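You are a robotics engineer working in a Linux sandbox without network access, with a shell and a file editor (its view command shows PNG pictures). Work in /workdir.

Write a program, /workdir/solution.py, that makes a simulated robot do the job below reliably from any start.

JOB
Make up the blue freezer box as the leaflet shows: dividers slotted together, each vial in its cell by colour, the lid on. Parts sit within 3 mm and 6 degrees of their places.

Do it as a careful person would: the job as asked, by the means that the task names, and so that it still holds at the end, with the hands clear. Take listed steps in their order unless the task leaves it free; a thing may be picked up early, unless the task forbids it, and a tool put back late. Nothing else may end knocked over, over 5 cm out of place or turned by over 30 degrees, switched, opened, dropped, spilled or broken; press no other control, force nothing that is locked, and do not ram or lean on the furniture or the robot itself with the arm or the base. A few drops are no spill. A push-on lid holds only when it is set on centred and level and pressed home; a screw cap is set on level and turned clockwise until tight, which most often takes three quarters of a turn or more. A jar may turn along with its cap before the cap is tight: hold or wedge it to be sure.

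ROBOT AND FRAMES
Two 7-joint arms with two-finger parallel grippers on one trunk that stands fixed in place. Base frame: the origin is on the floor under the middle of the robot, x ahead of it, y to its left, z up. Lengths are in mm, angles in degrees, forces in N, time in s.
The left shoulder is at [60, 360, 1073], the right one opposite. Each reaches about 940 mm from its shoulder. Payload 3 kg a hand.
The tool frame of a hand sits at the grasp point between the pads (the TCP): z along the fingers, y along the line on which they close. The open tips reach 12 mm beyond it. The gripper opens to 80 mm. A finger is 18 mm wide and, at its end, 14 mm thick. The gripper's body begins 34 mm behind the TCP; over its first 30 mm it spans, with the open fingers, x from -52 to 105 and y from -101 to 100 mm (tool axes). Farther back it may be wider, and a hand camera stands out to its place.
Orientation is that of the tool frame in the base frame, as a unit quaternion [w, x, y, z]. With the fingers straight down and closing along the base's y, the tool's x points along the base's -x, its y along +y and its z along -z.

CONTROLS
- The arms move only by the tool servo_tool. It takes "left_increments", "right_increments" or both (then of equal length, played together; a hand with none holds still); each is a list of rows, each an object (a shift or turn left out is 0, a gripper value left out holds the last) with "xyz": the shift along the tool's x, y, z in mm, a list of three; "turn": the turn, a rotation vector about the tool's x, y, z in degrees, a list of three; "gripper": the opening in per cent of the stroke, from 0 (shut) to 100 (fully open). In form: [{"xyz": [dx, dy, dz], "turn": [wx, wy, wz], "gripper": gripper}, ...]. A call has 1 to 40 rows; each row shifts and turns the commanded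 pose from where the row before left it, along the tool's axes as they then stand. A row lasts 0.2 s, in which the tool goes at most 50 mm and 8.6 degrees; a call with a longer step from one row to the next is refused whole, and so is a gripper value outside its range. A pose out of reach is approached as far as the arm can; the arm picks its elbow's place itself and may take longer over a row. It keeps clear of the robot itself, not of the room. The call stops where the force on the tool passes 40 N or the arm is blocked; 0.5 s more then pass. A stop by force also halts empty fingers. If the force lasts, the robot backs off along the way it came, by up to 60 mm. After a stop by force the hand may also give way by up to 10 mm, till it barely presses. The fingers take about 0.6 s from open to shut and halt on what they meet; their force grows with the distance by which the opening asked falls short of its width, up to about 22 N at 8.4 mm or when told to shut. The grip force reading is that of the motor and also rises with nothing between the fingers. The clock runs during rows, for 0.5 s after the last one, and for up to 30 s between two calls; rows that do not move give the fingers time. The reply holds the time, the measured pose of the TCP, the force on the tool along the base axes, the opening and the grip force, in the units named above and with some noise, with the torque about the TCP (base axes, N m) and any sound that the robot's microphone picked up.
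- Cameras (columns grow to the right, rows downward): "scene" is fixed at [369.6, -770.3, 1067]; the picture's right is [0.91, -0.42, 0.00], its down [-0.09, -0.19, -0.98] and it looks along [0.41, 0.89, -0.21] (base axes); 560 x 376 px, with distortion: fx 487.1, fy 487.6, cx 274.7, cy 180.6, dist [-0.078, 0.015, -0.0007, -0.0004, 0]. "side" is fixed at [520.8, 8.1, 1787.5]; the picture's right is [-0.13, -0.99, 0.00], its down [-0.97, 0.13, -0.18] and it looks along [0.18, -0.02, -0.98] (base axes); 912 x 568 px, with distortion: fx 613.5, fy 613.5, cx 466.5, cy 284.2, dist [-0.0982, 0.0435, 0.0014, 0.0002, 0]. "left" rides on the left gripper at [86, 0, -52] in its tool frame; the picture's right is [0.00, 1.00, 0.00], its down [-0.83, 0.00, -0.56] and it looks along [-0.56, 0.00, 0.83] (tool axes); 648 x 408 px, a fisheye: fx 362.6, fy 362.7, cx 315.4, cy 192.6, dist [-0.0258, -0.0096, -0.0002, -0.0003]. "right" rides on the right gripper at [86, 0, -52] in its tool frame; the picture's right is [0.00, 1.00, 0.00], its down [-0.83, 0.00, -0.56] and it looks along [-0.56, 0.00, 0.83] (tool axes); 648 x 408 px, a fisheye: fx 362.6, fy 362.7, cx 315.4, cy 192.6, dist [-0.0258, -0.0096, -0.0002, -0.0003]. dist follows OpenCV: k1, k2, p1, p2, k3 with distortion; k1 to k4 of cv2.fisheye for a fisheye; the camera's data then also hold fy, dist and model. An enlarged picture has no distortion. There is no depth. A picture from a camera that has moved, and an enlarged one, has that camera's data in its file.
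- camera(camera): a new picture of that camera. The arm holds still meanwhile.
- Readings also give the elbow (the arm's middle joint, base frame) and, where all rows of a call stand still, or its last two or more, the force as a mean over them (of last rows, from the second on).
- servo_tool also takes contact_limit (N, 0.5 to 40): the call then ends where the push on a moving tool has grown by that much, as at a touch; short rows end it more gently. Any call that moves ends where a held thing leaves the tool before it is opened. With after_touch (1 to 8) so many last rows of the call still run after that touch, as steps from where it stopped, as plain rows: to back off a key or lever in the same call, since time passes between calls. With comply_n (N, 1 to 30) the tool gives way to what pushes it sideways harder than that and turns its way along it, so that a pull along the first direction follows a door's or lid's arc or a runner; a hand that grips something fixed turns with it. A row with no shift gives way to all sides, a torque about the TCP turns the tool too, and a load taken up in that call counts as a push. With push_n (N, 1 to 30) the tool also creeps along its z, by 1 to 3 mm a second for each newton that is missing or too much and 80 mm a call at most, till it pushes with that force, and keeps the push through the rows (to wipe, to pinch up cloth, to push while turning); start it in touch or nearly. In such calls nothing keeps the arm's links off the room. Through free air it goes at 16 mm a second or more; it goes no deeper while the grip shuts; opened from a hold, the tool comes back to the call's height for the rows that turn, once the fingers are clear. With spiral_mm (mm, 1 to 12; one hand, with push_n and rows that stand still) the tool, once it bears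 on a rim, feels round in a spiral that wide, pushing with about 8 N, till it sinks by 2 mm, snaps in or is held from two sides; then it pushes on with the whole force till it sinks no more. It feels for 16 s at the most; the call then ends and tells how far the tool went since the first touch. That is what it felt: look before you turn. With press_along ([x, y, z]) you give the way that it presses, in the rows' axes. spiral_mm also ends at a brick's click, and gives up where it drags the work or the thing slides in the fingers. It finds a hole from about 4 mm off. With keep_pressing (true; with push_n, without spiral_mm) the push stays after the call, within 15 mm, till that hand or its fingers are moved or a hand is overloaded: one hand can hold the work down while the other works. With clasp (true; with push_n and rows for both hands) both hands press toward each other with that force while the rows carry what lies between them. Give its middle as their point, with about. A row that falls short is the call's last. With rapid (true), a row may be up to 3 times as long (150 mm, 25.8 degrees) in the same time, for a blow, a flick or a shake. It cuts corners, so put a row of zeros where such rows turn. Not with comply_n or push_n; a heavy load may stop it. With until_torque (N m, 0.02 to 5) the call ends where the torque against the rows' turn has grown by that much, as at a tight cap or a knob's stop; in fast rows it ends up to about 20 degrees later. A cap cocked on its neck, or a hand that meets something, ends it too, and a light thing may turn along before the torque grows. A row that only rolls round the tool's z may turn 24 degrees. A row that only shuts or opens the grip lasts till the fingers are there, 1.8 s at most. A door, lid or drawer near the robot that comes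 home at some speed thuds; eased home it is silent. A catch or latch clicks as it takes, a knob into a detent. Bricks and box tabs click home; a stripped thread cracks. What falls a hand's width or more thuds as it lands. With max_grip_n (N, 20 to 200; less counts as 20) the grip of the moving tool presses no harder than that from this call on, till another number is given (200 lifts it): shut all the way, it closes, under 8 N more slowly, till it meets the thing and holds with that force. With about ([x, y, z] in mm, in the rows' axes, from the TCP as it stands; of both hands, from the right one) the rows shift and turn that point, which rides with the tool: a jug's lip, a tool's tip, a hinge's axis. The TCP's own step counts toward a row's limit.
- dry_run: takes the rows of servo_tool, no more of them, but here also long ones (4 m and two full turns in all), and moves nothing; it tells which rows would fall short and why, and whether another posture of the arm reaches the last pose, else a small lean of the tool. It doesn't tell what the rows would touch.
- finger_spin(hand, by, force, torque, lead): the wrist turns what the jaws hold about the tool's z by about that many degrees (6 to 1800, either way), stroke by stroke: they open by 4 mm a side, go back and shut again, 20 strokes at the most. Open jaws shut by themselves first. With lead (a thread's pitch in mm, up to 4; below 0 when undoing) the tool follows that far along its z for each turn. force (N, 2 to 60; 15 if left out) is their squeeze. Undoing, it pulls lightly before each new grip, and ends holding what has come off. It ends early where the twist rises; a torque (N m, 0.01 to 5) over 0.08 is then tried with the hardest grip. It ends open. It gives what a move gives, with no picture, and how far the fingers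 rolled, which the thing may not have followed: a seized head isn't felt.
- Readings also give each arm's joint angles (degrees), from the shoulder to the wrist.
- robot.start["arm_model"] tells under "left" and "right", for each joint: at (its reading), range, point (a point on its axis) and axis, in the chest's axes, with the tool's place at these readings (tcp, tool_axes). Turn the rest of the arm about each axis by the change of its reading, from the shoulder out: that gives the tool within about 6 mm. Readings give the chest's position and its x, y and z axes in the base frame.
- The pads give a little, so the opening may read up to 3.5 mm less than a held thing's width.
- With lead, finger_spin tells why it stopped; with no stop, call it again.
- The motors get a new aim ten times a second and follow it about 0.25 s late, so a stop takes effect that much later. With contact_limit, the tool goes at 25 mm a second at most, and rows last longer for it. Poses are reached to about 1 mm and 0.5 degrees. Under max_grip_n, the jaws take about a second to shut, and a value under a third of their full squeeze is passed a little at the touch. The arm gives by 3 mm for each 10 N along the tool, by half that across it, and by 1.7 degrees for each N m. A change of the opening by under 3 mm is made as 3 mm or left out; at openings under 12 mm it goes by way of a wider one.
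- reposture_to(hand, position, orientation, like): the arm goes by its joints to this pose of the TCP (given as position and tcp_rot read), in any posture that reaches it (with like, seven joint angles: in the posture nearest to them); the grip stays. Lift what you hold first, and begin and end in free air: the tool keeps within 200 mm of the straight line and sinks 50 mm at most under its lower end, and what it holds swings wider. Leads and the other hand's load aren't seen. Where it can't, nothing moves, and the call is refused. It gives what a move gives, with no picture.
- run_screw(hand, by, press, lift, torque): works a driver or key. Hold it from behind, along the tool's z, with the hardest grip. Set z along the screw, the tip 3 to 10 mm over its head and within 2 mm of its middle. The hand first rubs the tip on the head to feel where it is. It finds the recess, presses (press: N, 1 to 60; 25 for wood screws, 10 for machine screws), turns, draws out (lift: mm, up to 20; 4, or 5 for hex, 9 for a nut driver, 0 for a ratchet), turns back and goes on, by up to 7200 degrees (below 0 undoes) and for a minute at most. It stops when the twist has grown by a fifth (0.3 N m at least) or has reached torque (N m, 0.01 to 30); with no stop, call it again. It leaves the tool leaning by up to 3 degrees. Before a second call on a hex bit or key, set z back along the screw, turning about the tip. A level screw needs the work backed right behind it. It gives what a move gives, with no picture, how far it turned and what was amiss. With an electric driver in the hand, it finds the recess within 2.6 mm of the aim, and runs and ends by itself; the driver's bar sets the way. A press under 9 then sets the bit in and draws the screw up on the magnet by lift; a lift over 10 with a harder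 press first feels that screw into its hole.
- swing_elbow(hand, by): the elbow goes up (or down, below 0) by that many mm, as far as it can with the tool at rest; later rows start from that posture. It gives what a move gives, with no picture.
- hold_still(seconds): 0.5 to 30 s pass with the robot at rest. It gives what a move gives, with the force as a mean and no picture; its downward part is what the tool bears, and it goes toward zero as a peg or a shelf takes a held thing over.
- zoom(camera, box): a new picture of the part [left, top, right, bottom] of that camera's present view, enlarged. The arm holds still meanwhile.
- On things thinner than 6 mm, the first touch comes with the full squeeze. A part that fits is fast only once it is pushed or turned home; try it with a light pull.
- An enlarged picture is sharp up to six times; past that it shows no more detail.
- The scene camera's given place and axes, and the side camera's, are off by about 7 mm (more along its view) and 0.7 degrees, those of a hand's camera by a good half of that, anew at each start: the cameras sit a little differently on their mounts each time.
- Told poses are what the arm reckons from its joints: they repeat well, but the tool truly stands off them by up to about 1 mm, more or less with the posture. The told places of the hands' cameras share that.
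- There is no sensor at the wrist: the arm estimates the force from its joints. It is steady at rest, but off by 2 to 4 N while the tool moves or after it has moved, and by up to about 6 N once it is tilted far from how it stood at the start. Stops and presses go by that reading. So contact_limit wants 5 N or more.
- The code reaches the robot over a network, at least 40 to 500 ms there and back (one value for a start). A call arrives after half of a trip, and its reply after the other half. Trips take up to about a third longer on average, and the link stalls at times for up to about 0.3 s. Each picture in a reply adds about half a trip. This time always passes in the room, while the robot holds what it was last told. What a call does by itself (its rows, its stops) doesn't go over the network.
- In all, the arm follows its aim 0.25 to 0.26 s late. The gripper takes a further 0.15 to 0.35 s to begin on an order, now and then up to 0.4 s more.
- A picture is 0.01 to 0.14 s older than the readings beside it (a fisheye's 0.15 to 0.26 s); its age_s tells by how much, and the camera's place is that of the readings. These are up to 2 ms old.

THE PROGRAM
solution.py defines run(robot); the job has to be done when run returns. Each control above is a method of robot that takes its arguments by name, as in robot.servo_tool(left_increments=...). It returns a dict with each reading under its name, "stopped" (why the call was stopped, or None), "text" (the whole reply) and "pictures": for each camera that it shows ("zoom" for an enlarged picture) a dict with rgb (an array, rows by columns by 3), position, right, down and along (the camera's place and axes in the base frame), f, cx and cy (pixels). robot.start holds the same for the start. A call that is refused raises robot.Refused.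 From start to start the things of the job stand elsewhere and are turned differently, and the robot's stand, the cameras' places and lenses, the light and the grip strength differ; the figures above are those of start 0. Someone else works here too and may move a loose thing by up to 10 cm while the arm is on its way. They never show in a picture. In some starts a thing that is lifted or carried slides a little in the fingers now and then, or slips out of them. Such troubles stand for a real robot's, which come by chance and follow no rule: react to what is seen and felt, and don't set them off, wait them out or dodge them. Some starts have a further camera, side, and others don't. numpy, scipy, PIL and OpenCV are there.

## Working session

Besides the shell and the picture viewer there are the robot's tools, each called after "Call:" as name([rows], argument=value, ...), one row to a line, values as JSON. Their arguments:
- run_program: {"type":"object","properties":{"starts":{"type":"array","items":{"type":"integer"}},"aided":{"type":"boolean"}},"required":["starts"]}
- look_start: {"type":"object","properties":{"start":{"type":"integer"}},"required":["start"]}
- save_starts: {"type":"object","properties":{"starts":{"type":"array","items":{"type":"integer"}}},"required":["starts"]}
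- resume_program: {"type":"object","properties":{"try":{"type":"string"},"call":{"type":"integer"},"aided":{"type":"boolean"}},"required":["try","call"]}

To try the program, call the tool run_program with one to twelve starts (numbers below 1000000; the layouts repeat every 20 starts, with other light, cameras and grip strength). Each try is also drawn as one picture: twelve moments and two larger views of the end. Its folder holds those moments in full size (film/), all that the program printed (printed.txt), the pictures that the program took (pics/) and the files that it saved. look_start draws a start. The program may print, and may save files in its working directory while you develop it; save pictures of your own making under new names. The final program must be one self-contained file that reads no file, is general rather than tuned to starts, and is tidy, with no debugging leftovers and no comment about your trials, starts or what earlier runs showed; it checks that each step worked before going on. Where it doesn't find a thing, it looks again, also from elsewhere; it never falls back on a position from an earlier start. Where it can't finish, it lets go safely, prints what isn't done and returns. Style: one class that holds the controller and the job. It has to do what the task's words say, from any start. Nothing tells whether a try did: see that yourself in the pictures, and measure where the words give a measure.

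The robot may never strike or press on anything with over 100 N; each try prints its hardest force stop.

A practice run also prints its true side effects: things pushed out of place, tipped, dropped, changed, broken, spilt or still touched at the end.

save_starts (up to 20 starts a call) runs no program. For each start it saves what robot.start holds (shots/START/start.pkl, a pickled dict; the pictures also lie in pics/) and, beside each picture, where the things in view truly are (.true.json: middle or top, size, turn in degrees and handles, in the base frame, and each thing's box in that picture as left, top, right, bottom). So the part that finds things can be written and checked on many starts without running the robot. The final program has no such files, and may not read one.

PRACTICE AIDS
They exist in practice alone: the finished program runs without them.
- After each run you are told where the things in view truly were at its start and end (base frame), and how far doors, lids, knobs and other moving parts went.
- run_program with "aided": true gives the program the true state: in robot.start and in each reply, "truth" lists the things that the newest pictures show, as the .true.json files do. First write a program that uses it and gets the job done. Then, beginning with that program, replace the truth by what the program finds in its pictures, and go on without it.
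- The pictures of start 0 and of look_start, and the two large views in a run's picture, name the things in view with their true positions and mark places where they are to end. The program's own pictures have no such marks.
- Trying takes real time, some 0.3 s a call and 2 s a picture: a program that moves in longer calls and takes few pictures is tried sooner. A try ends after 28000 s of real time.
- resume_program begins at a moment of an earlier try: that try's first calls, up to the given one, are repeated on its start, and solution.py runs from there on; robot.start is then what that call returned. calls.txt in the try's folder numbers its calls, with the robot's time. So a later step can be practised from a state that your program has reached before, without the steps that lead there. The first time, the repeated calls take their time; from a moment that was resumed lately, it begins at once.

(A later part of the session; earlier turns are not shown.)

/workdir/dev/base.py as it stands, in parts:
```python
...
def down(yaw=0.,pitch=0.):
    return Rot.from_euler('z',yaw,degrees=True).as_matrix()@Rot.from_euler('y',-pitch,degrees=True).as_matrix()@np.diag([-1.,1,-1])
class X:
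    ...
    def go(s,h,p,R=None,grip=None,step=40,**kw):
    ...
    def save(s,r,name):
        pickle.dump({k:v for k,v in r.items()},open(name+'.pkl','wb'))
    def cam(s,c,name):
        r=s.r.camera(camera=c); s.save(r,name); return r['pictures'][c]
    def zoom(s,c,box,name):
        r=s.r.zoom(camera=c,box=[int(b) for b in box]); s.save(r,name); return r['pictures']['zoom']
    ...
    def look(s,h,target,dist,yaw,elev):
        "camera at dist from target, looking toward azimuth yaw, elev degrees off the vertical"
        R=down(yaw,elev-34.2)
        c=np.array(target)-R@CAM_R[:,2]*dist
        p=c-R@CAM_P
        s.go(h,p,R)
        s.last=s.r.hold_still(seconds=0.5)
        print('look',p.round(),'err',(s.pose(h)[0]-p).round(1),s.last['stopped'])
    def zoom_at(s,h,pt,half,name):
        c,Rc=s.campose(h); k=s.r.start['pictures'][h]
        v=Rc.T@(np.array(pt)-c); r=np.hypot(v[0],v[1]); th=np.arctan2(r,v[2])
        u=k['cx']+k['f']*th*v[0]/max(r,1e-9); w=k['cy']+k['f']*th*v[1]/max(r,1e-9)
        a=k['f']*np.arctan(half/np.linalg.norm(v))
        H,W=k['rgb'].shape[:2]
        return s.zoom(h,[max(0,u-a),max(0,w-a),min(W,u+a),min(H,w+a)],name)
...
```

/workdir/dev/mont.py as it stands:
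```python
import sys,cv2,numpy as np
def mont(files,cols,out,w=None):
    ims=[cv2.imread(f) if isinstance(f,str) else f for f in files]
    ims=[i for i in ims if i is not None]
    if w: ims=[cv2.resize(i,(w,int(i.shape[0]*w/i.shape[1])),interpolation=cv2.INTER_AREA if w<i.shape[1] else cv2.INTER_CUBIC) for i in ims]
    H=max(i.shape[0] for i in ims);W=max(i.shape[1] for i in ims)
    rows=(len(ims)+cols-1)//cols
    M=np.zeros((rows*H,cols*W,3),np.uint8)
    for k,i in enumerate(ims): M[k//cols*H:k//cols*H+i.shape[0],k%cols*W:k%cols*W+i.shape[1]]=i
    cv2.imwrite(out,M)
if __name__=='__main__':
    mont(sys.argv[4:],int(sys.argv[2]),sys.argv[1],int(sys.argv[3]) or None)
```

Call:
run_program(starts=[16], aided=true)

```text
start 16: the program ran to its end; ended at 57 s after 46 calls; force stops 1, the hardest at 40 N; side effects: none; picture: runs/003_start16/film.png
truly, at the start (base frame, mm): long divider middle [613.0, 302.0, 770.0], turned -86.0 degrees; long divider middle [651.0, 305.0, 770.0], turned -86.0 degrees; short divider middle [529.0, 342.0, 770.0], turned -86.0 degrees; short divider middle [535.0, 252.0, 770.0], turned -86.0 degrees; short divider middle [569.0, 345.0, 770.0], turned -86.0 degrees; short divider middle [575.0, 255.0, 770.0], turned -86.0 degrees; red vial middle [534.0, -87.0, 771.0], turned 112.0 degrees; yellow vial middle [542.0, -162.0, 781.0], turned -72.0 degrees; purple vial middle [555.0, -200.0, 781.0], turned -72.0 degrees; green vial middle [542.0, -248.0, 781.0], turned 107.0 degrees; purple vial middle [572.0, -131.0, 781.0], turned -72.0 degrees; red vial middle [585.0, -169.0, 781.0], turned -72.0 degrees; yellow vial middle [597.0, -207.0, 781.0], turned -72.0 degrees; box lid middle [661.0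, -143.0, 783.0], turned -72.0 degrees; freezer box middle [618.0, 50.0, 775.0], turned -90.0 degrees; vial board middle [611.0, -160.0, 755.0], turned -72.0 degrees
truly, at the end (base frame, mm): long divider middle [613.0, 302.0, 770.0], turned -86.0 degrees; long divider middle [651.0, 305.0, 770.0], turned -86.0 degrees; short divider middle [529.0, 342.0, 770.0], turned -86.0 degrees; short divider middle [535.0, 252.0, 770.0], turned -86.0 degrees; short divider middle [569.0, 345.0, 770.0], turned -86.0 degrees; short divider middle [575.0, 255.0, 770.0], turned -86.0 degrees; red vial middle [534.0, -87.0, 771.0], turned 112.0 degrees; yellow vial middle [542.0, -162.0, 781.0], turned -72.0 degrees; purple vial middle [555.0, -200.0, 781.0], turned -72.0 degrees; green vial middle [542.0, -248.0, 781.0], turned 107.0 degrees; purple vial middle [572.0, -131.0, 781.0], turned -72.0 degrees; red vial middle [585.0, -169.0, 781.0], turned -72.0 degrees; yellow vial middle [597.0, -207.0, 781.0], turned -72.0 degrees; box lid middle [664.0, -134.0, 783.0], turned -71.0 degrees; freezer box middle [618.0, 53.0, 775.0], turned -90.0 degrees; chill block middle [618.0, 53.0, 754.0], turned -90.0 degrees
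look [581.  50. 915.] err [ 0.2 -0.1 -0.3] None
look [630.  50. 958.] err [-0.5 -0.2 -0.5] None
look [592.  76. 915.] err [ 0.1 -0.   0.6] None
look [618.  87. 915.] err [-0.2  0.2 -0.5] None
look [618.  23. 957.] err [ 0.5 -0.   0.3] None
look [644.  76. 915.] err [ 0.1 -0.3  0.1] None
look [661.  50. 923.] err [ 0.7 -0.2 -0.7] None
look [576.  50. 954.] err [-0.2  0.3  0.1] None
look [618. 152. 925.] err [-0.2 -0.4 -0.1] None
look [516.  50. 925.] err [0.1 0.2 0.5] None
look [592.  24. 915.] err [-0.7 -0.1 -0.2] None
look [618.  13. 915.] err [ 0.9  0.6 -1. ] None
[{'name': 'long divider', 'centre': [613.0, 302.0, 770.0], 'size': [109.0, 2.0, 40.0], 'yaw': -86.0, 'tilt': 0, 'foot_top_z': [750.0, 790.0]}, {'name': 'long divider', 'centre': [651.0, 305.0, 770.0], 'size': [109.0, 2.0, 40.0], 'yaw': -86.0, 'tilt': 0, 'foot_top_z': [750.0, 790.0]}, {'name': 'short divider', 'centre': [529.0, 342.0, 770.0], 'size': [64.0, 2.0, 40.0], 'yaw': -86.0, 'tilt': 0, 'foot_top_z': [750.0, 790.0]}, {'name': 'short divider', 'centre': [535.0, 252.0, 770.0], 'size': [64.0, 2.0, 40.0], 'yaw': -86.0, 'tilt': 0, 'foot_top_z': [750.0, 790.0]}, {'name': 'short divider', 'centre': [569.0, 345.0, 770.0], 'size': [64.0, 2.0, 40.0], 'yaw': -86.0, 'tilt': 0, 'foot_top_z': [750.0, 790.0]}, {'name': 'short divider', 'centre': [575.0, 255.0, 770.0], 'size': [64.0, 2.0, 40.0], 'yaw': -86.0, 'tilt': 0, 'foot_top_z': [750.0, 790.0]}]
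time: 54.0
left_position: [599.7, 300.5, 1100.0]
left_tcp_rot: [0.225, 0.481, 0.837, -0.131]
left_wrist_force: [2.4, -0.1, 2.0]
left_torque: [-0.05, 0.4, -0.16]
left_grip_width: 80.0
left_gripper_force: 0.1
left_joint angles: [30.7, -10.0, -29.1, 129.9, 29.2, 46.2, -76.7]
left_elbow: [95.0, 386.1, 1397.1]
right_position: [618.8, -38.0, 767.6]
right_tcp_rot: [-0.001, 0.0, 1.0, -0.004]
right_wrist_force: [-1.4, -1.1, -1.0]
right_torque: [0.09, -0.05, -0.06]
right_grip_width: 0.0
right_gripper_force: 0.0
right_joint angles: [21.7, 43.4, 8.6, 103.0, -11.0, 34.7, 37.0]
right_elbow: [312.0, -247.2, 1246.0]
right joints allow a turn about the tool's z of: [120.0, -270.0]
chest position: [-0.1, -0.0, 1073.0]
chest axes: [[1.0, 0.0, 0.0001], [0.0, 1.0, 0.0001], [-0.0001, -0.0001, 1.0]]
stops so far: 1, the hardest at 40 N
stopped in row 6 (right hand): the force on the tool changed by as much as was asked; the commanded pose now lies on the row's line, as far along as the tool got
```

View /workdir/runs/003_start16/film.png

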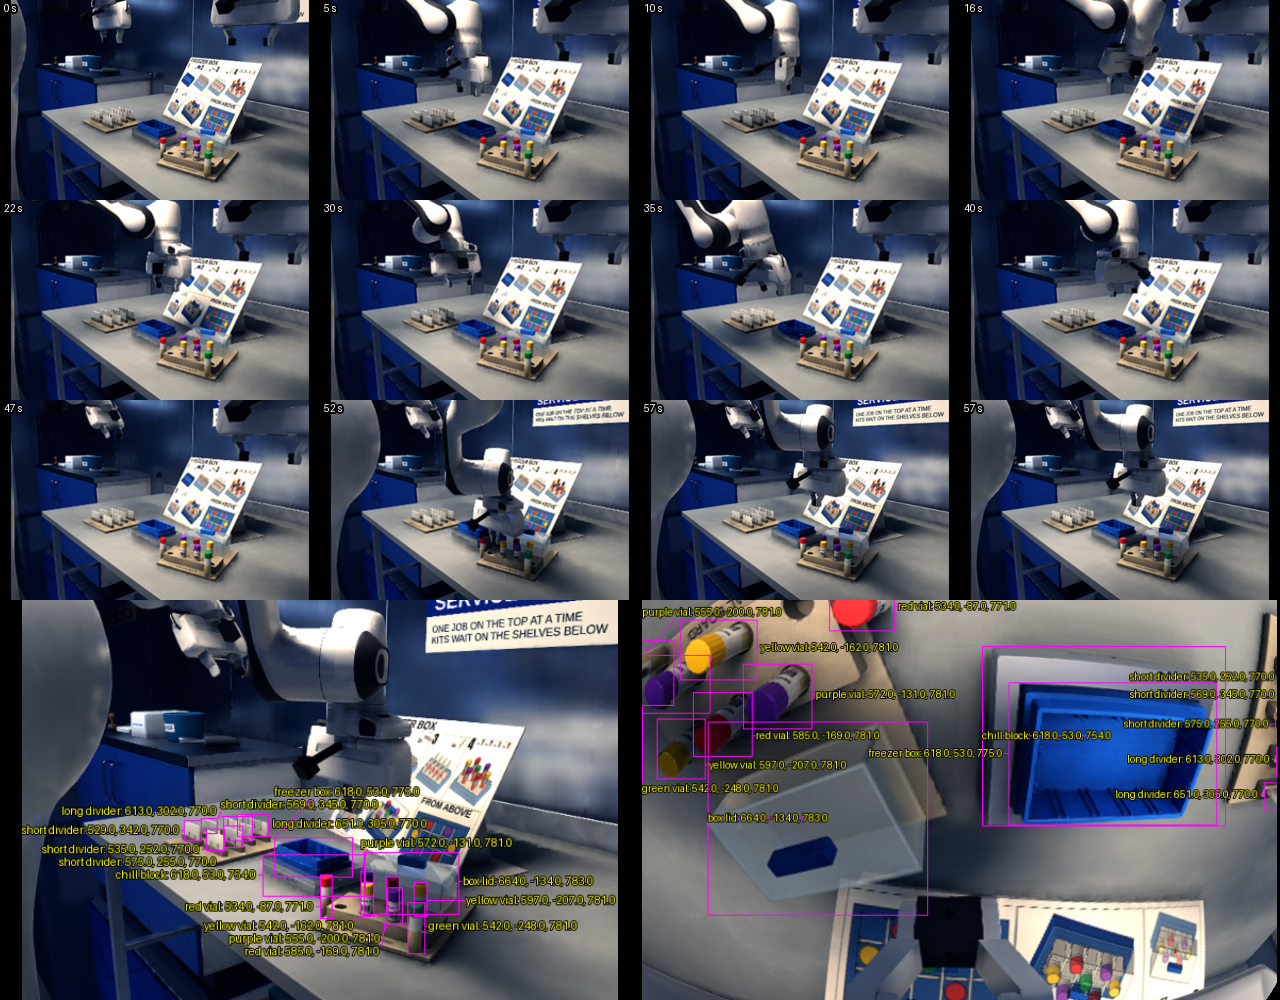

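```bash
cd /workdir/runs/003_start16/pics; tail -12 ../calls.txt; python3 ../../../dev/mont.py ../../../dev/m1.png 4 480 *zoom.png
```

```text
35 40.0 s servo_tool
36 41.1 s hold_still
37 41.1 s zoom
38 44.2 s servo_tool
39 46.6 s servo_tool
40 49.3 s servo_tool
41 51.1 s servo_tool
42 52.3 s servo_tool
43 54.0 s servo_tool
44 54.8 s servo_tool
45 56.9 s servo_tool
46 57.0 s camera
```

View /workdir/dev/m1.png

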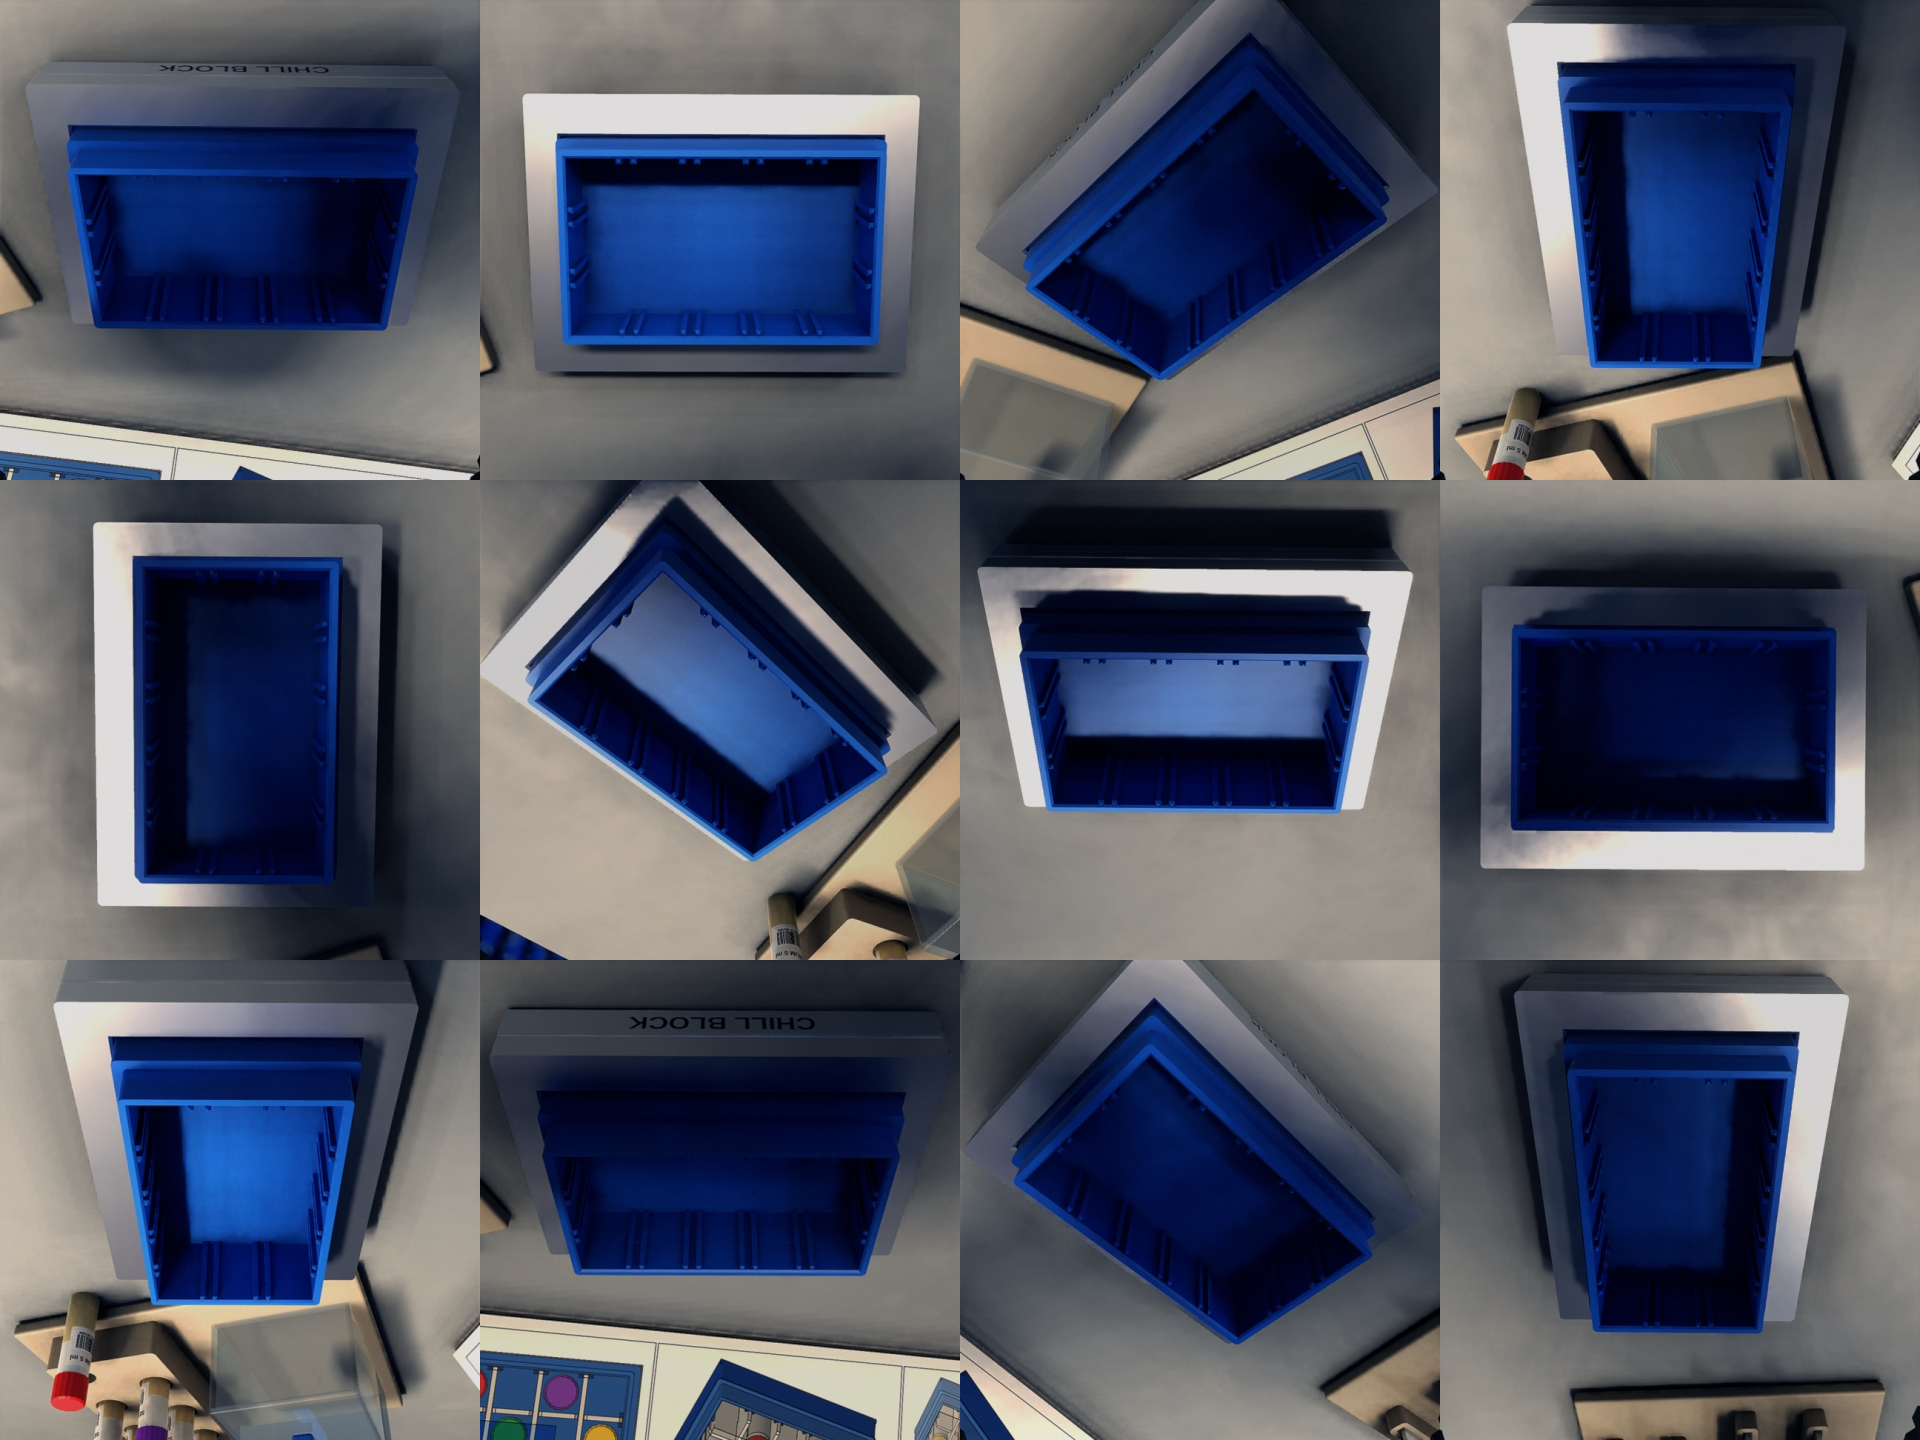

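```bash
cd /workdir
cat > dev/vis.py <<'E'
import numpy as np, cv2, pickle
from types import SimpleNamespace as NS
from scipy.spatial.transform import Rotation as Rot
from scipy.optimize import least_squares
def quatR(q): return Rot.from_quat([q[1],q[2],q[3],q[0]]).as_matrix()
def load(f,hand=None):
    r=pickle.load(open(f,'rb')); p=list(r['pictures'].values())[0]
    R=np.array([p['right'],p['down'],p['along']]).T; u,_,vt=np.linalg.svd(R); R=u@vt
    v=NS(rgb=p['rgb'],c0=np.array(p['position'],float),R0=R,f=p['f'],fy=p.get('fy',p['f']),cx=p['cx'],cy=p['cy'],dist=p.get('dist'),model=p.get('model'),r=r)
    v.c=v.c0;v.R=v.R0
    v.img=cv2.GaussianBlur(np.sqrt(v.rgb.astype(np.float32)+8),(0,0),0.7)
    return v
def mount(v,m):
    v.c=v.c0+v.R0@m[:3]; v.R=v.R0@Rot.from_rotvec(np.radians(m[3:6])).as_matrix()
def proj(v,P):
    q=(np.asarray(P,float)-v.c)@v.R
    if v.model=='fisheye':
        r=np.hypot(q[...,0],q[...,1])+1e-9; t=np.arctan2(r,q[...,2]); k=v.dist
        s=t*(1+k[0]*t**2+k[1]*t**4+k[2]*t**6+k[3]*t**8)/r
    else: s=1/q[...,2]
    return np.stack([v.cx+v.f*s*q[...,0],v.cy+v.fy*s*q[...,1]],-1)
def samp(img,uv):
    sh=uv.shape[:-1]; u=uv.reshape(-1,sh[-1],2).astype(np.float32)
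    return cv2.remap(img,u[...,0],u[...,1],cv2.INTER_CUBIC,borderMode=cv2.BORDER_REPLICATE).reshape(*sh,-1)
def ortho(v,o,ex,ey,xr,yr,res=0.1):
    xs=np.arange(xr[0],xr[1],res);ys=np.arange(yr[0],yr[1],res)
    P=np.array(o,float)+xs[None,:,None]*np.array(ex,float)+ys[:,None,None]*np.array(ey,float)
    return samp(v.rgb,proj(v,P))
def grid(im,xr,yr,res,step=5,gain=None):
    im=im.astype(np.float32)
    im=(255*(im/np.percentile(im,99.5)).clip(0,1)**0.6).astype(np.uint8)[...,::-1].copy()
    for x in np.arange(np.ceil(xr[0]/step)*step,xr[1],step):
        u=int(round((x-xr[0])/res)); cv2.line(im,(u,0),(u,8),(0,255,255),1); cv2.putText(im,f'{x:g}',(u-8,20),0,0.35,(0,255,255))
        for y in np.arange(np.ceil(yr[0]/step)*step,yr[1],step):
            w=int(round((y-yr[0])/res)); im[max(w-1,0):w+1,max(u-1,0):u+1]=(0,255,255)
    for y in np.arange(np.ceil(yr[0]/step)*step,yr[1],step):
        u=int(round((y-yr[0])/res)); cv2.line(im,(0,u),(8,u),(0,255,255),1); cv2.putText(im,f'{y:g}',(10,u+4),0,0.35,(0,255,255))
    return im
def meas(v,A,B,rad,thr=0.12):
    "A,B: (n,3) ends of short pieces. returns ok, measured point, normal"
    t=np.linspace(0.05,0.95,10)
    uv=proj(v,A[:,None]+(B-A)[:,None]*t[:,None])
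    d=uv[:,-1]-uv[:,0]; n=np.stack([-d[:,1],d[:,0]],-1); n/=np.linalg.norm(n,axis=1,keepdims=True)+1e-9
    o=np.arange(-rad-1.5,rad+1.6,0.5)
    S=samp(v.img,uv[:,:,None]+n[:,None,None]*o[:,None]).mean(1)
    g=np.linalg.norm(S[:,2:]-S[:,:-2],axis=-1); o=o[1:-1]
    pk=(g[:,1:-1]>=g[:,2:])&(g[:,1:-1]>g[:,:-2])
    sc=np.where(pk,g[:,1:-1]**0.5*np.exp(-0.5*(o[1:-1]/(0.6*rad))**2),0); i=sc.argmax(1)+1; k=np.arange(len(g))
    a,b,c=g[k,i-1],g[k,i],g[k,i+1]; off=o[i]+0.25*(a-c)/np.minimum(a-2*b+c,-1e-9)
    m=proj(v,(A+B)/2); H,W=v.rgb.shape[:2]
    ok=(sc.max(1)>0)&(b>thr)&(uv.min((1,2))>3)&(uv[...,0].max(1)<W-4)&(uv[...,1].max(1)<H-4)
    return ok,m+n*off[:,None],n,b
def draw(v,A,B,ok=None,z=1):
    im=(255*(v.rgb/255.)**0.6).astype(np.uint8)[...,::-1].copy()
    im=cv2.resize(im,None,fx=z,fy=z,interpolation=cv2.INTER_CUBIC)
    a=(proj(v,A*0.8+B*0.2)+0.5)*z-0.5;b=(proj(v,A*0.2+B*0.8)+0.5)*z-0.5
    for i in range(len(a)):
        cv2.line(im,tuple((a[i]*16).astype(int)),tuple((b[i]*16).astype(int)),(0,255,0) if ok is None or ok[i] else (0,0,255),1,cv2.LINE_AA,4)
    return im
E
cat > dev/g1.py <<'E'
import sys; sys.path.insert(0,'dev')
from vis import *
from mont import mont
V=[load(f'runs/003_start16/box{k}.pkl') for k in range(12)]
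ims=[]
for k in (1,4):
    xr=(-85,85);yr=(-60,60)
    ims.append(grid(ortho(V[k],[618,50,792],[0,1,0],[1,0,0],xr,yr,0.18),xr,yr,0.18,10))
mont(ims,2,'dev/m1.png')
E
python3 dev/g1.py
```

```text
(no output)
```

View /workdir/dev/m1.png

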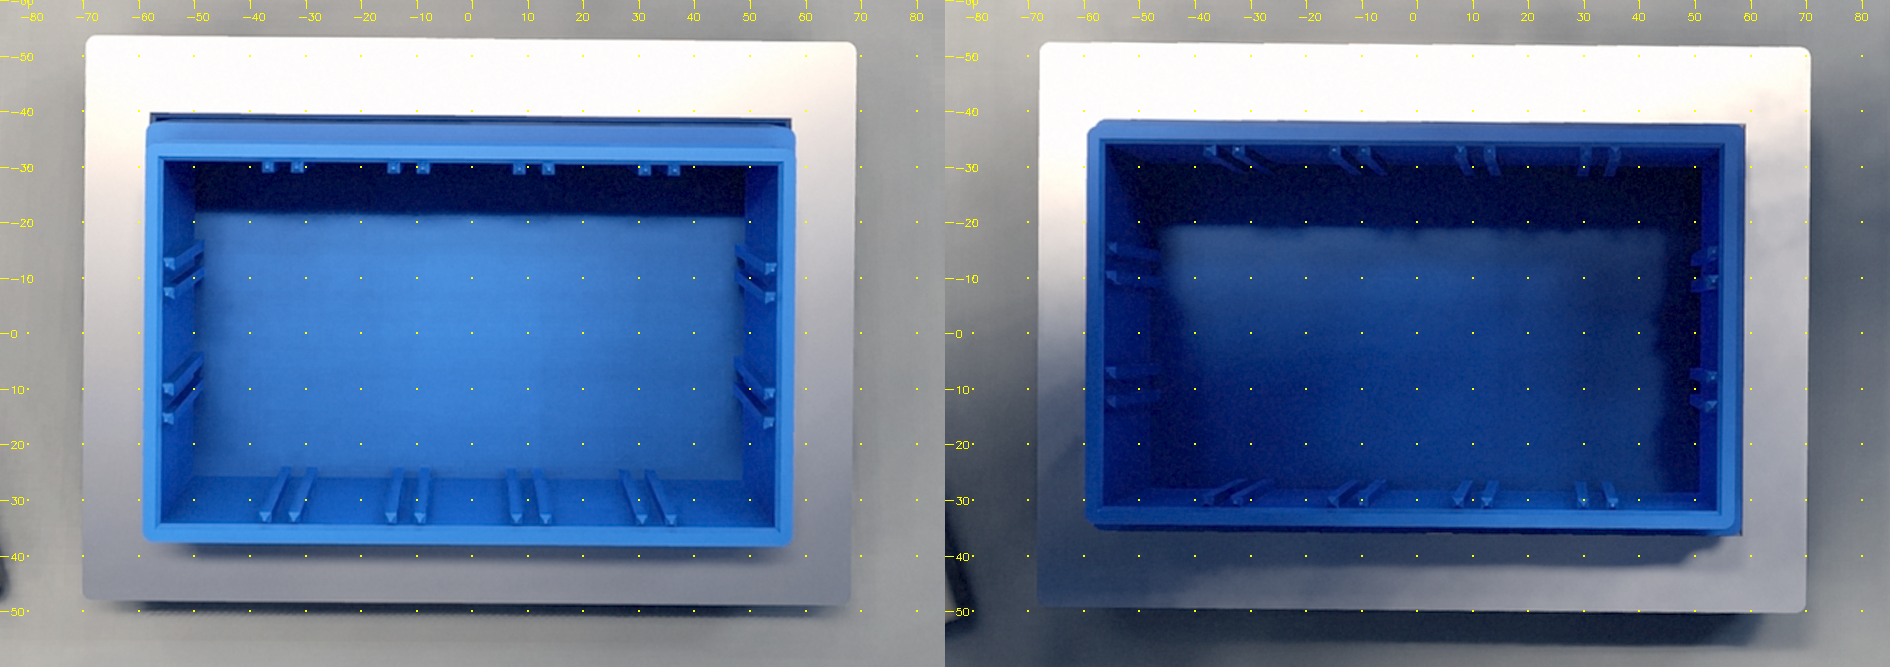

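```bash
cd /workdir; cat > dev/g2.py <<'E'
import sys; sys.path.insert(0,'dev')
from vis import *
from mont import mont
np.set_printoptions(precision=2,suppress=True,linewidth=150)
V=[load(f'runs/003_start16/box{k}.pkl') for k in range(12)]
def rect(a,b,z,cut=4,na=8,nb=5):
    A=[];B=[]
    for s in (-1,1):
        t=np.linspace(-a+cut,a-cut,na+1)
        for i in range(na): A.append([s*b,t[i],z]);B.append([s*b,t[i+1],z])
        t=np.linspace(-b+cut,b-cut,nb+1)
        for i in range(nb): A.append([t[i],s*a,z]);B.append([t[i+1],s*a,z])
    return np.array(A),np.array(B)
def model(g):
    R=[rect(g[0],g[1],792),rect(g[2],g[3],792),rect(g[4],g[5],g[6])]
    A=np.vstack([r[0] for r in R]);B=np.vstack([r[1] for r in R])
    return A,B
g=np.array([58.3,35.8,55.8,33.3,76,54,768.])
def world(P,b): return P@Rot.from_euler('z',b[3],degrees=True).as_matrix().T+b[:3]
# per-view coarse shift by search
A,B=model(g); b=np.array([618,50,0,0.])
obs=[]
for v in V:
    gx=np.sqrt((cv2.Sobel(v.img,-1,1,0)**2+cv2.Sobel(v.img,-1,0,1)**2).sum(-1))**0.5
    gx=cv2.GaussianBlur(gx,(0,0),1.5)
    P=world(np.vstack([A*t+B*(1-t) for t in (0.2,0.5,0.8)]),b); uv=proj(v,P); best=(-1,)
    for s in (0.98,0.99,1,1.01,1.02):
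      u0=(uv-uv.mean(0))*s+uv.mean(0)
      for dx in range(-24,25,2):
        for dy in range(-24,25,2):
            sc=samp(gx,(u0+[dx,dy])[None]).mean()
            if sc>best[0]: best=(sc,s,dx,dy,u0+[dx,dy])
    obs.append((P,best[4]))
def r0(m):
    o=[]
    for v,(P,uv) in zip(V,obs): mount(v,m); o.append((proj(v,P)-uv).ravel()[::7])
    return np.concatenate(o)
s=least_squares(r0,np.zeros(6),loss='soft_l1'); m=s.x; print(m,np.abs(s.fun).mean())
x=np.r_[m,b,g]
for rad in (5,4,3,2,2):
    A,B=model(x[10:]); M=[]
    for v in V:
        mount(v,x[:6]); M.append(meas(v,world(A,x[6:10]),world(B,x[6:10]),rad))
    def r(x):
        A,B=model(x[10:]); P=world((A+B)/2,x[6:10]); o=[]
        for v,(ok,uv,n,w) in zip(V,M):
            mount(v,x[:6]); o.append(((proj(v,P)-uv)*n).sum(1)[ok])
        return np.concatenate(o)
    s=least_squares(r,x,loss='cauchy',f_scale=0.7); x=s.x; print(x,np.median(np.abs(s.fun)),len(s.fun))
np.save('dev/cal16.npy',x)
A,B=model(x[10:])
# per-view free camera
for v,(ok,uv,n,w) in zip(V,M):
    P=world((A+B)/2,x[6:10])
    def r(d):
        mount(v,x[:6]); return ((proj(v,P+d)-uv)*n).sum(1)[ok]
    s=least_squares(r,np.zeros(3),loss='cauchy',f_scale=0.5); print(s.x,np.median(np.abs(s.fun)).round(2),ok.sum())
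mont([draw(V[k],world(A,x[6:10]),world(B,x[6:10]),M[k][0],1.4) for k in (0,8)],2,'dev/m1.png')
E
python3 dev/g2.py
```

```text
[ 0.22  0.58  0.57  0.74  0.1  -0.07] 3.4891388198701345
[ -0.69  -2.18   4.42   0.06   0.41  -0.48 617.83  50.77  -0.36   0.13  57.31  35.11  54.89  32.63  74.75  54.42 768.2 ] 0.895353254531845 794
[ -1.08  -2.48   1.59  -0.08   0.55  -0.72 617.8   51.     0.23   0.35  57.99  35.55  55.58  32.95  75.41  55.3  767.78] 0.502242260212725 913
[ -1.13  -2.62   0.52  -0.11   0.57  -0.84 617.78  51.02   0.3    0.47  58.24  35.72  55.95  33.25  75.73  55.55 767.67] 0.3997390929962939 909
[ -1.01  -2.65   0.53  -0.12   0.54  -0.87 617.79  51.01   0.27   0.49  58.24  35.73  55.98  33.36  75.73  55.55 767.69] 0.3596593057295718 885
[ -0.95  -2.67   0.47  -0.12   0.53  -0.86 617.8   51.01   0.26   0.48  58.26  35.74  56.    33.38  75.75  55.57 767.69] 0.3644764573386353 882
[-0.2   0.19  0.16] 0.17 78
[-0.04 -0.08  0.16] 0.17 76
[ 0.15 -0.13 -0.3 ] 0.26 69
[-0.16  0.26  0.34] 0.2 71
[ 0.46 -0.05  0.24] 0.18 76
[ 0.2  -0.07  0.01] 0.19 75
[ 0.09 -0.05  0.09] 0.13 78
[-0.02  0.05 -0.04] 0.12 73
[-0.09 -0.34 -0.1 ] 0.32 70
[ 0.35  0.17 -0.17] 0.27 68
[ 0.08 -0.05 -0.15] 0.15 73
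[ 0.1  -0.02  0.2 ] 0.21 75
```

View /workdir/dev/m1.png

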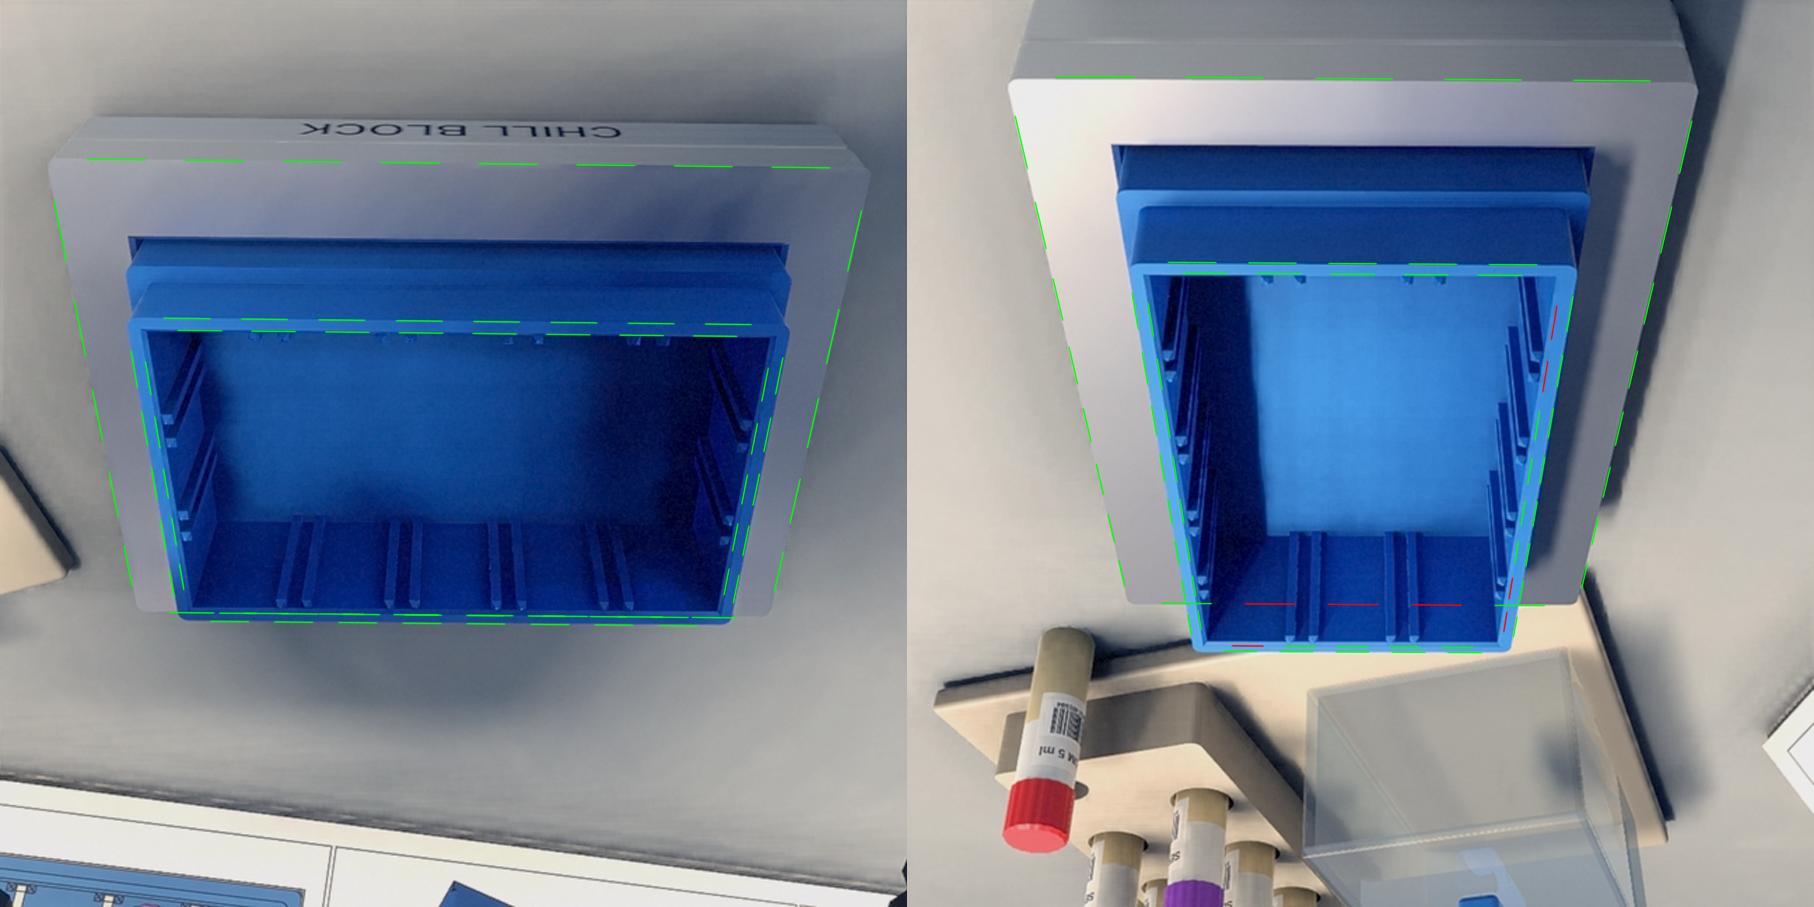

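```bash
cd /workdir; cat dev/base.py > solution.py; cat >> solution.py <<'E'
def run(robot):
    x=X(robot)
    x.go('right',[500,-450,1100],down(0))
    def shot(T,d,yaw,el,half,name):
        x.look('left',T,d,yaw,el); x.zoom_at('left',T,half,name)
    D=[581,300,770]
    shot(D,330,4,5,125,'db0')
    shot(D,330,-86,35,125,'db1')
    shot([535,252,775],200,4,55,45,'sd0')
    shot([632,303,775],220,4,45,70,'ld0')
    shot([651,305,775],220,-176,40,70,'ld1')
    shot([632,303,775],220,-86,34,70,'ld2')
    x.go('left',[600,200,1000],down(-90))
    L=[661,-143,800]
    shot(L,260,-72,10,85,'lid0')
    shot(L,260,-72,50,85,'lid1')
    shot(L,260,-10,45,85,'lid2')
    shot([611,-160,770],330,-72,10,130,'vb0')
    shot([534,-87,775],180,-60,58,45,'v0')
    shot([560,-160,775],260,-30,50,100,'vb1')
    x.go('left',[600,200,1000],down(-90))
    x.go('left',[600,140,1000],down(-90,55))
    x.go('right',[600,-200,1080],down(0),grip=30)
    x.cam('left','h0'); x.zoom_at('left',[600,-200,1120],130,'h1'); x.zoom_at('left',[600,-200,1090],45,'h2')
    x.go('right',[600,-200,1080],down(90),grip=30)
    x.cam('left','h3'); x.zoom_at('left',[600,-200,1120],130,'h4'); x.zoom_at('left',[600,-200,1090],45,'h5')
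    x.go('right',[600,-200,1080],down(90),grip=0)
    x.zoom_at('left',[600,-200,1090],45,'h6')
    x.cam('right','f0')
    x.zoom('right',[250,270,390,408],'f1')
E
```

```text
(no output)
```

Call:
run_program(starts=[16])

```text
start 16: the program crashed; ended at 28 s after 23 calls; force stops 0; side effects: none; picture: runs/004_start16/film.png
truly, at the start (base frame, mm): long divider middle [613.0, 302.0, 770.0], turned -86.0 degrees; long divider middle [651.0, 305.0, 770.0], turned -86.0 degrees; short divider middle [529.0, 342.0, 770.0], turned -86.0 degrees; short divider middle [535.0, 252.0, 770.0], turned -86.0 degrees; short divider middle [569.0, 345.0, 770.0], turned -86.0 degrees; short divider middle [575.0, 255.0, 770.0], turned -86.0 degrees; red vial middle [534.0, -87.0, 771.0], turned 112.0 degrees; yellow vial middle [542.0, -162.0, 781.0], turned -72.0 degrees; purple vial middle [555.0, -200.0, 781.0], turned -72.0 degrees; green vial middle [542.0, -248.0, 781.0], turned 107.0 degrees; purple vial middle [572.0, -131.0, 781.0], turned -72.0 degrees; red vial middle [585.0, -169.0, 781.0], turned -72.0 degrees; yellow vial middle [597.0, -207.0, 781.0], turned -72.0 degrees; box lid middle [661.0, -143.0, 783.0], turned -72.0 degrees; freezer box middle [618.0, 50.0, 775.0], turned -90.0 degrees; vial board middle [611.0, -160.0, 755.0], turned -72.0 degrees
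truly, at the end (base frame, mm): long divider middle [613.0, 302.0, 770.0], turned -86.0 degrees; long divider middle [651.0, 305.0, 770.0], turned -86.0 degrees; short divider middle [529.0, 342.0, 770.0], turned -86.0 degrees; short divider middle [535.0, 252.0, 770.0], turned -86.0 degrees; short divider middle [569.0, 345.0, 770.0], turned -86.0 degrees; short divider middle [575.0, 255.0, 770.0], turned -86.0 degrees; red vial middle [534.0, -87.0, 771.0], turned 112.0 degrees; yellow vial middle [542.0, -162.0, 781.0], turned -72.0 degrees; purple vial middle [555.0, -200.0, 781.0], turned -72.0 degrees; green vial middle [542.0, -248.0, 781.0], turned 107.0 degrees; purple vial middle [572.0, -131.0, 781.0], turned -72.0 degrees; red vial middle [585.0, -169.0, 781.0], turned -72.0 degrees; yellow vial middle [597.0, -207.0, 781.0], turned -72.0 degrees; box lid middle [661.0, -143.0, 783.0], turned -72.0 degrees; divider board middle [582.0, 300.0, 751.0], turned -86.0 degrees; freezer box middle [618.0, 50.0, 775.0], turned -90.0 degrees
look [ 602.  301. 1011.] err [-0.  -0.3  0.3] None
look [574. 402. 989.] err [0.7 0.  0. ] None
look [470. 247. 872.] err [-1.3 -0.1  0.3] None
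look [571. 299. 896.] err [0.3 0.2 0.1] None
look [702. 309. 900.] err [-22.1  -0.2  -0.4] None
look [629. 340. 905.] err [ 50.2 -33.5  -5. ] None
look [ 665. -154.  973.] err [ 14.9 461.  -73.3] None
Traceback (most recent call last):
  File "solution.py", line 60, in run
    shot(L,260,-72,10,85,'lid0')
    ~~~~^^^^^^^^^^^^^^^^^^^^^^^^
  File "solution.py", line 50, in shot
    x.look('left',T,d,yaw,el); x.zoom_at('left',T,half,name)
                               ~~~~~~~~~^^^^^^^^^^^^^^^^^^^^
  File "solution.py", line 44, in zoom_at
    return s.zoom(h,[max(0,u-a),max(0,w-a),min(W,u+a),min(H,w+a)],name)
           ~~~~~~^^^^^^^^^^^^^^^^^^^^^^^^^^^^^^^^^^^^^^^^^^^^^^^^^^^^^^
  File "solution.py", line 27, in zoom
    r=s.r.zoom(camera=c,box=[int(b) for b in box]); s.save(r,name); return r['pictures']['zoom']
Refused: 748 is not a number from 0 to 648
```

```bash
cd /workdir; python3 - <<'E'
import pickle
for n in ['db0','db1','sd0','ld0','ld1','ld2']:
    r=pickle.load(open(f'runs/004_start16/{n}.pkl','rb'))
    print(n,r['left_position'],r['left_tcp_rot'],r['left_joint angles'],r['left_elbow'])
print(r['text'])
for k in range(12):
    r=pickle.load(open(f'runs/003_start16/box{k}.pkl','rb'))
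    print(k,r['left_position'],r['left_tcp_rot'],r['left_joint angles'])
E
cat runs/004_start16/calls.txt | tail -12
```

```text
11 14.7 s servo_tool
12 15.8 s hold_still
13 15.9 s zoom
14 21.5 s servo_tool
15 22.6 s hold_still
16 22.7 s zoom
17 24.2 s servo_tool
18 25.3 s hold_still
19 25.4 s zoom
20 26.3 s servo_tool
21 27.0 s servo_tool
22 28.1 s hold_stillTraceback (most recent call last):
  File "<stdin>", line 4, in <module>
KeyError: 'left_position'
```

```bash
cd /workdir; python3 - <<'E'
import pickle
r=pickle.load(open(f'runs/004_start16/db0.pkl','rb'))
print(r.keys(), r['text'])
E
cat dev/base.py > solution.py; cat >> solution.py <<'E'
def run(robot):
    x=X(robot)
    x.go('right',[500,-450,1100],down(0))
    def g(*a,**k):
        r=x.go(*a,**k); print(a[1],r['left_position'],r['left_joint angles'],r['stopped'], [l for l in r['text'].split('\n')[18:] if 'chest' not in l])
    g('left',[571,299,896],down(4,11))
    g('left',[702,309,900],down(-176,6))
    g('left',[629,340,905],down(-86,0))
    g('left',[600,200,1000],down(-90))
    g('left',[600,200,1000],down(0))
    print(robot.dry_run(left_increments=[{'xyz':[-300,0,200]}]))
    print(robot.dry_run(left_increments=[{'xyz':[-100,0,200]}]))
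    print(robot.dry_run(left_increments=[{'xyz':[-100,0,200]},{'turn':[0,0,-170]}]))
E
```

```text
dict_keys(['stopped', 'text', '2.22 times; it has an f, cx and cy of its own', 'pictures']) 2.22 times; it has an f, cx and cy of its own
```

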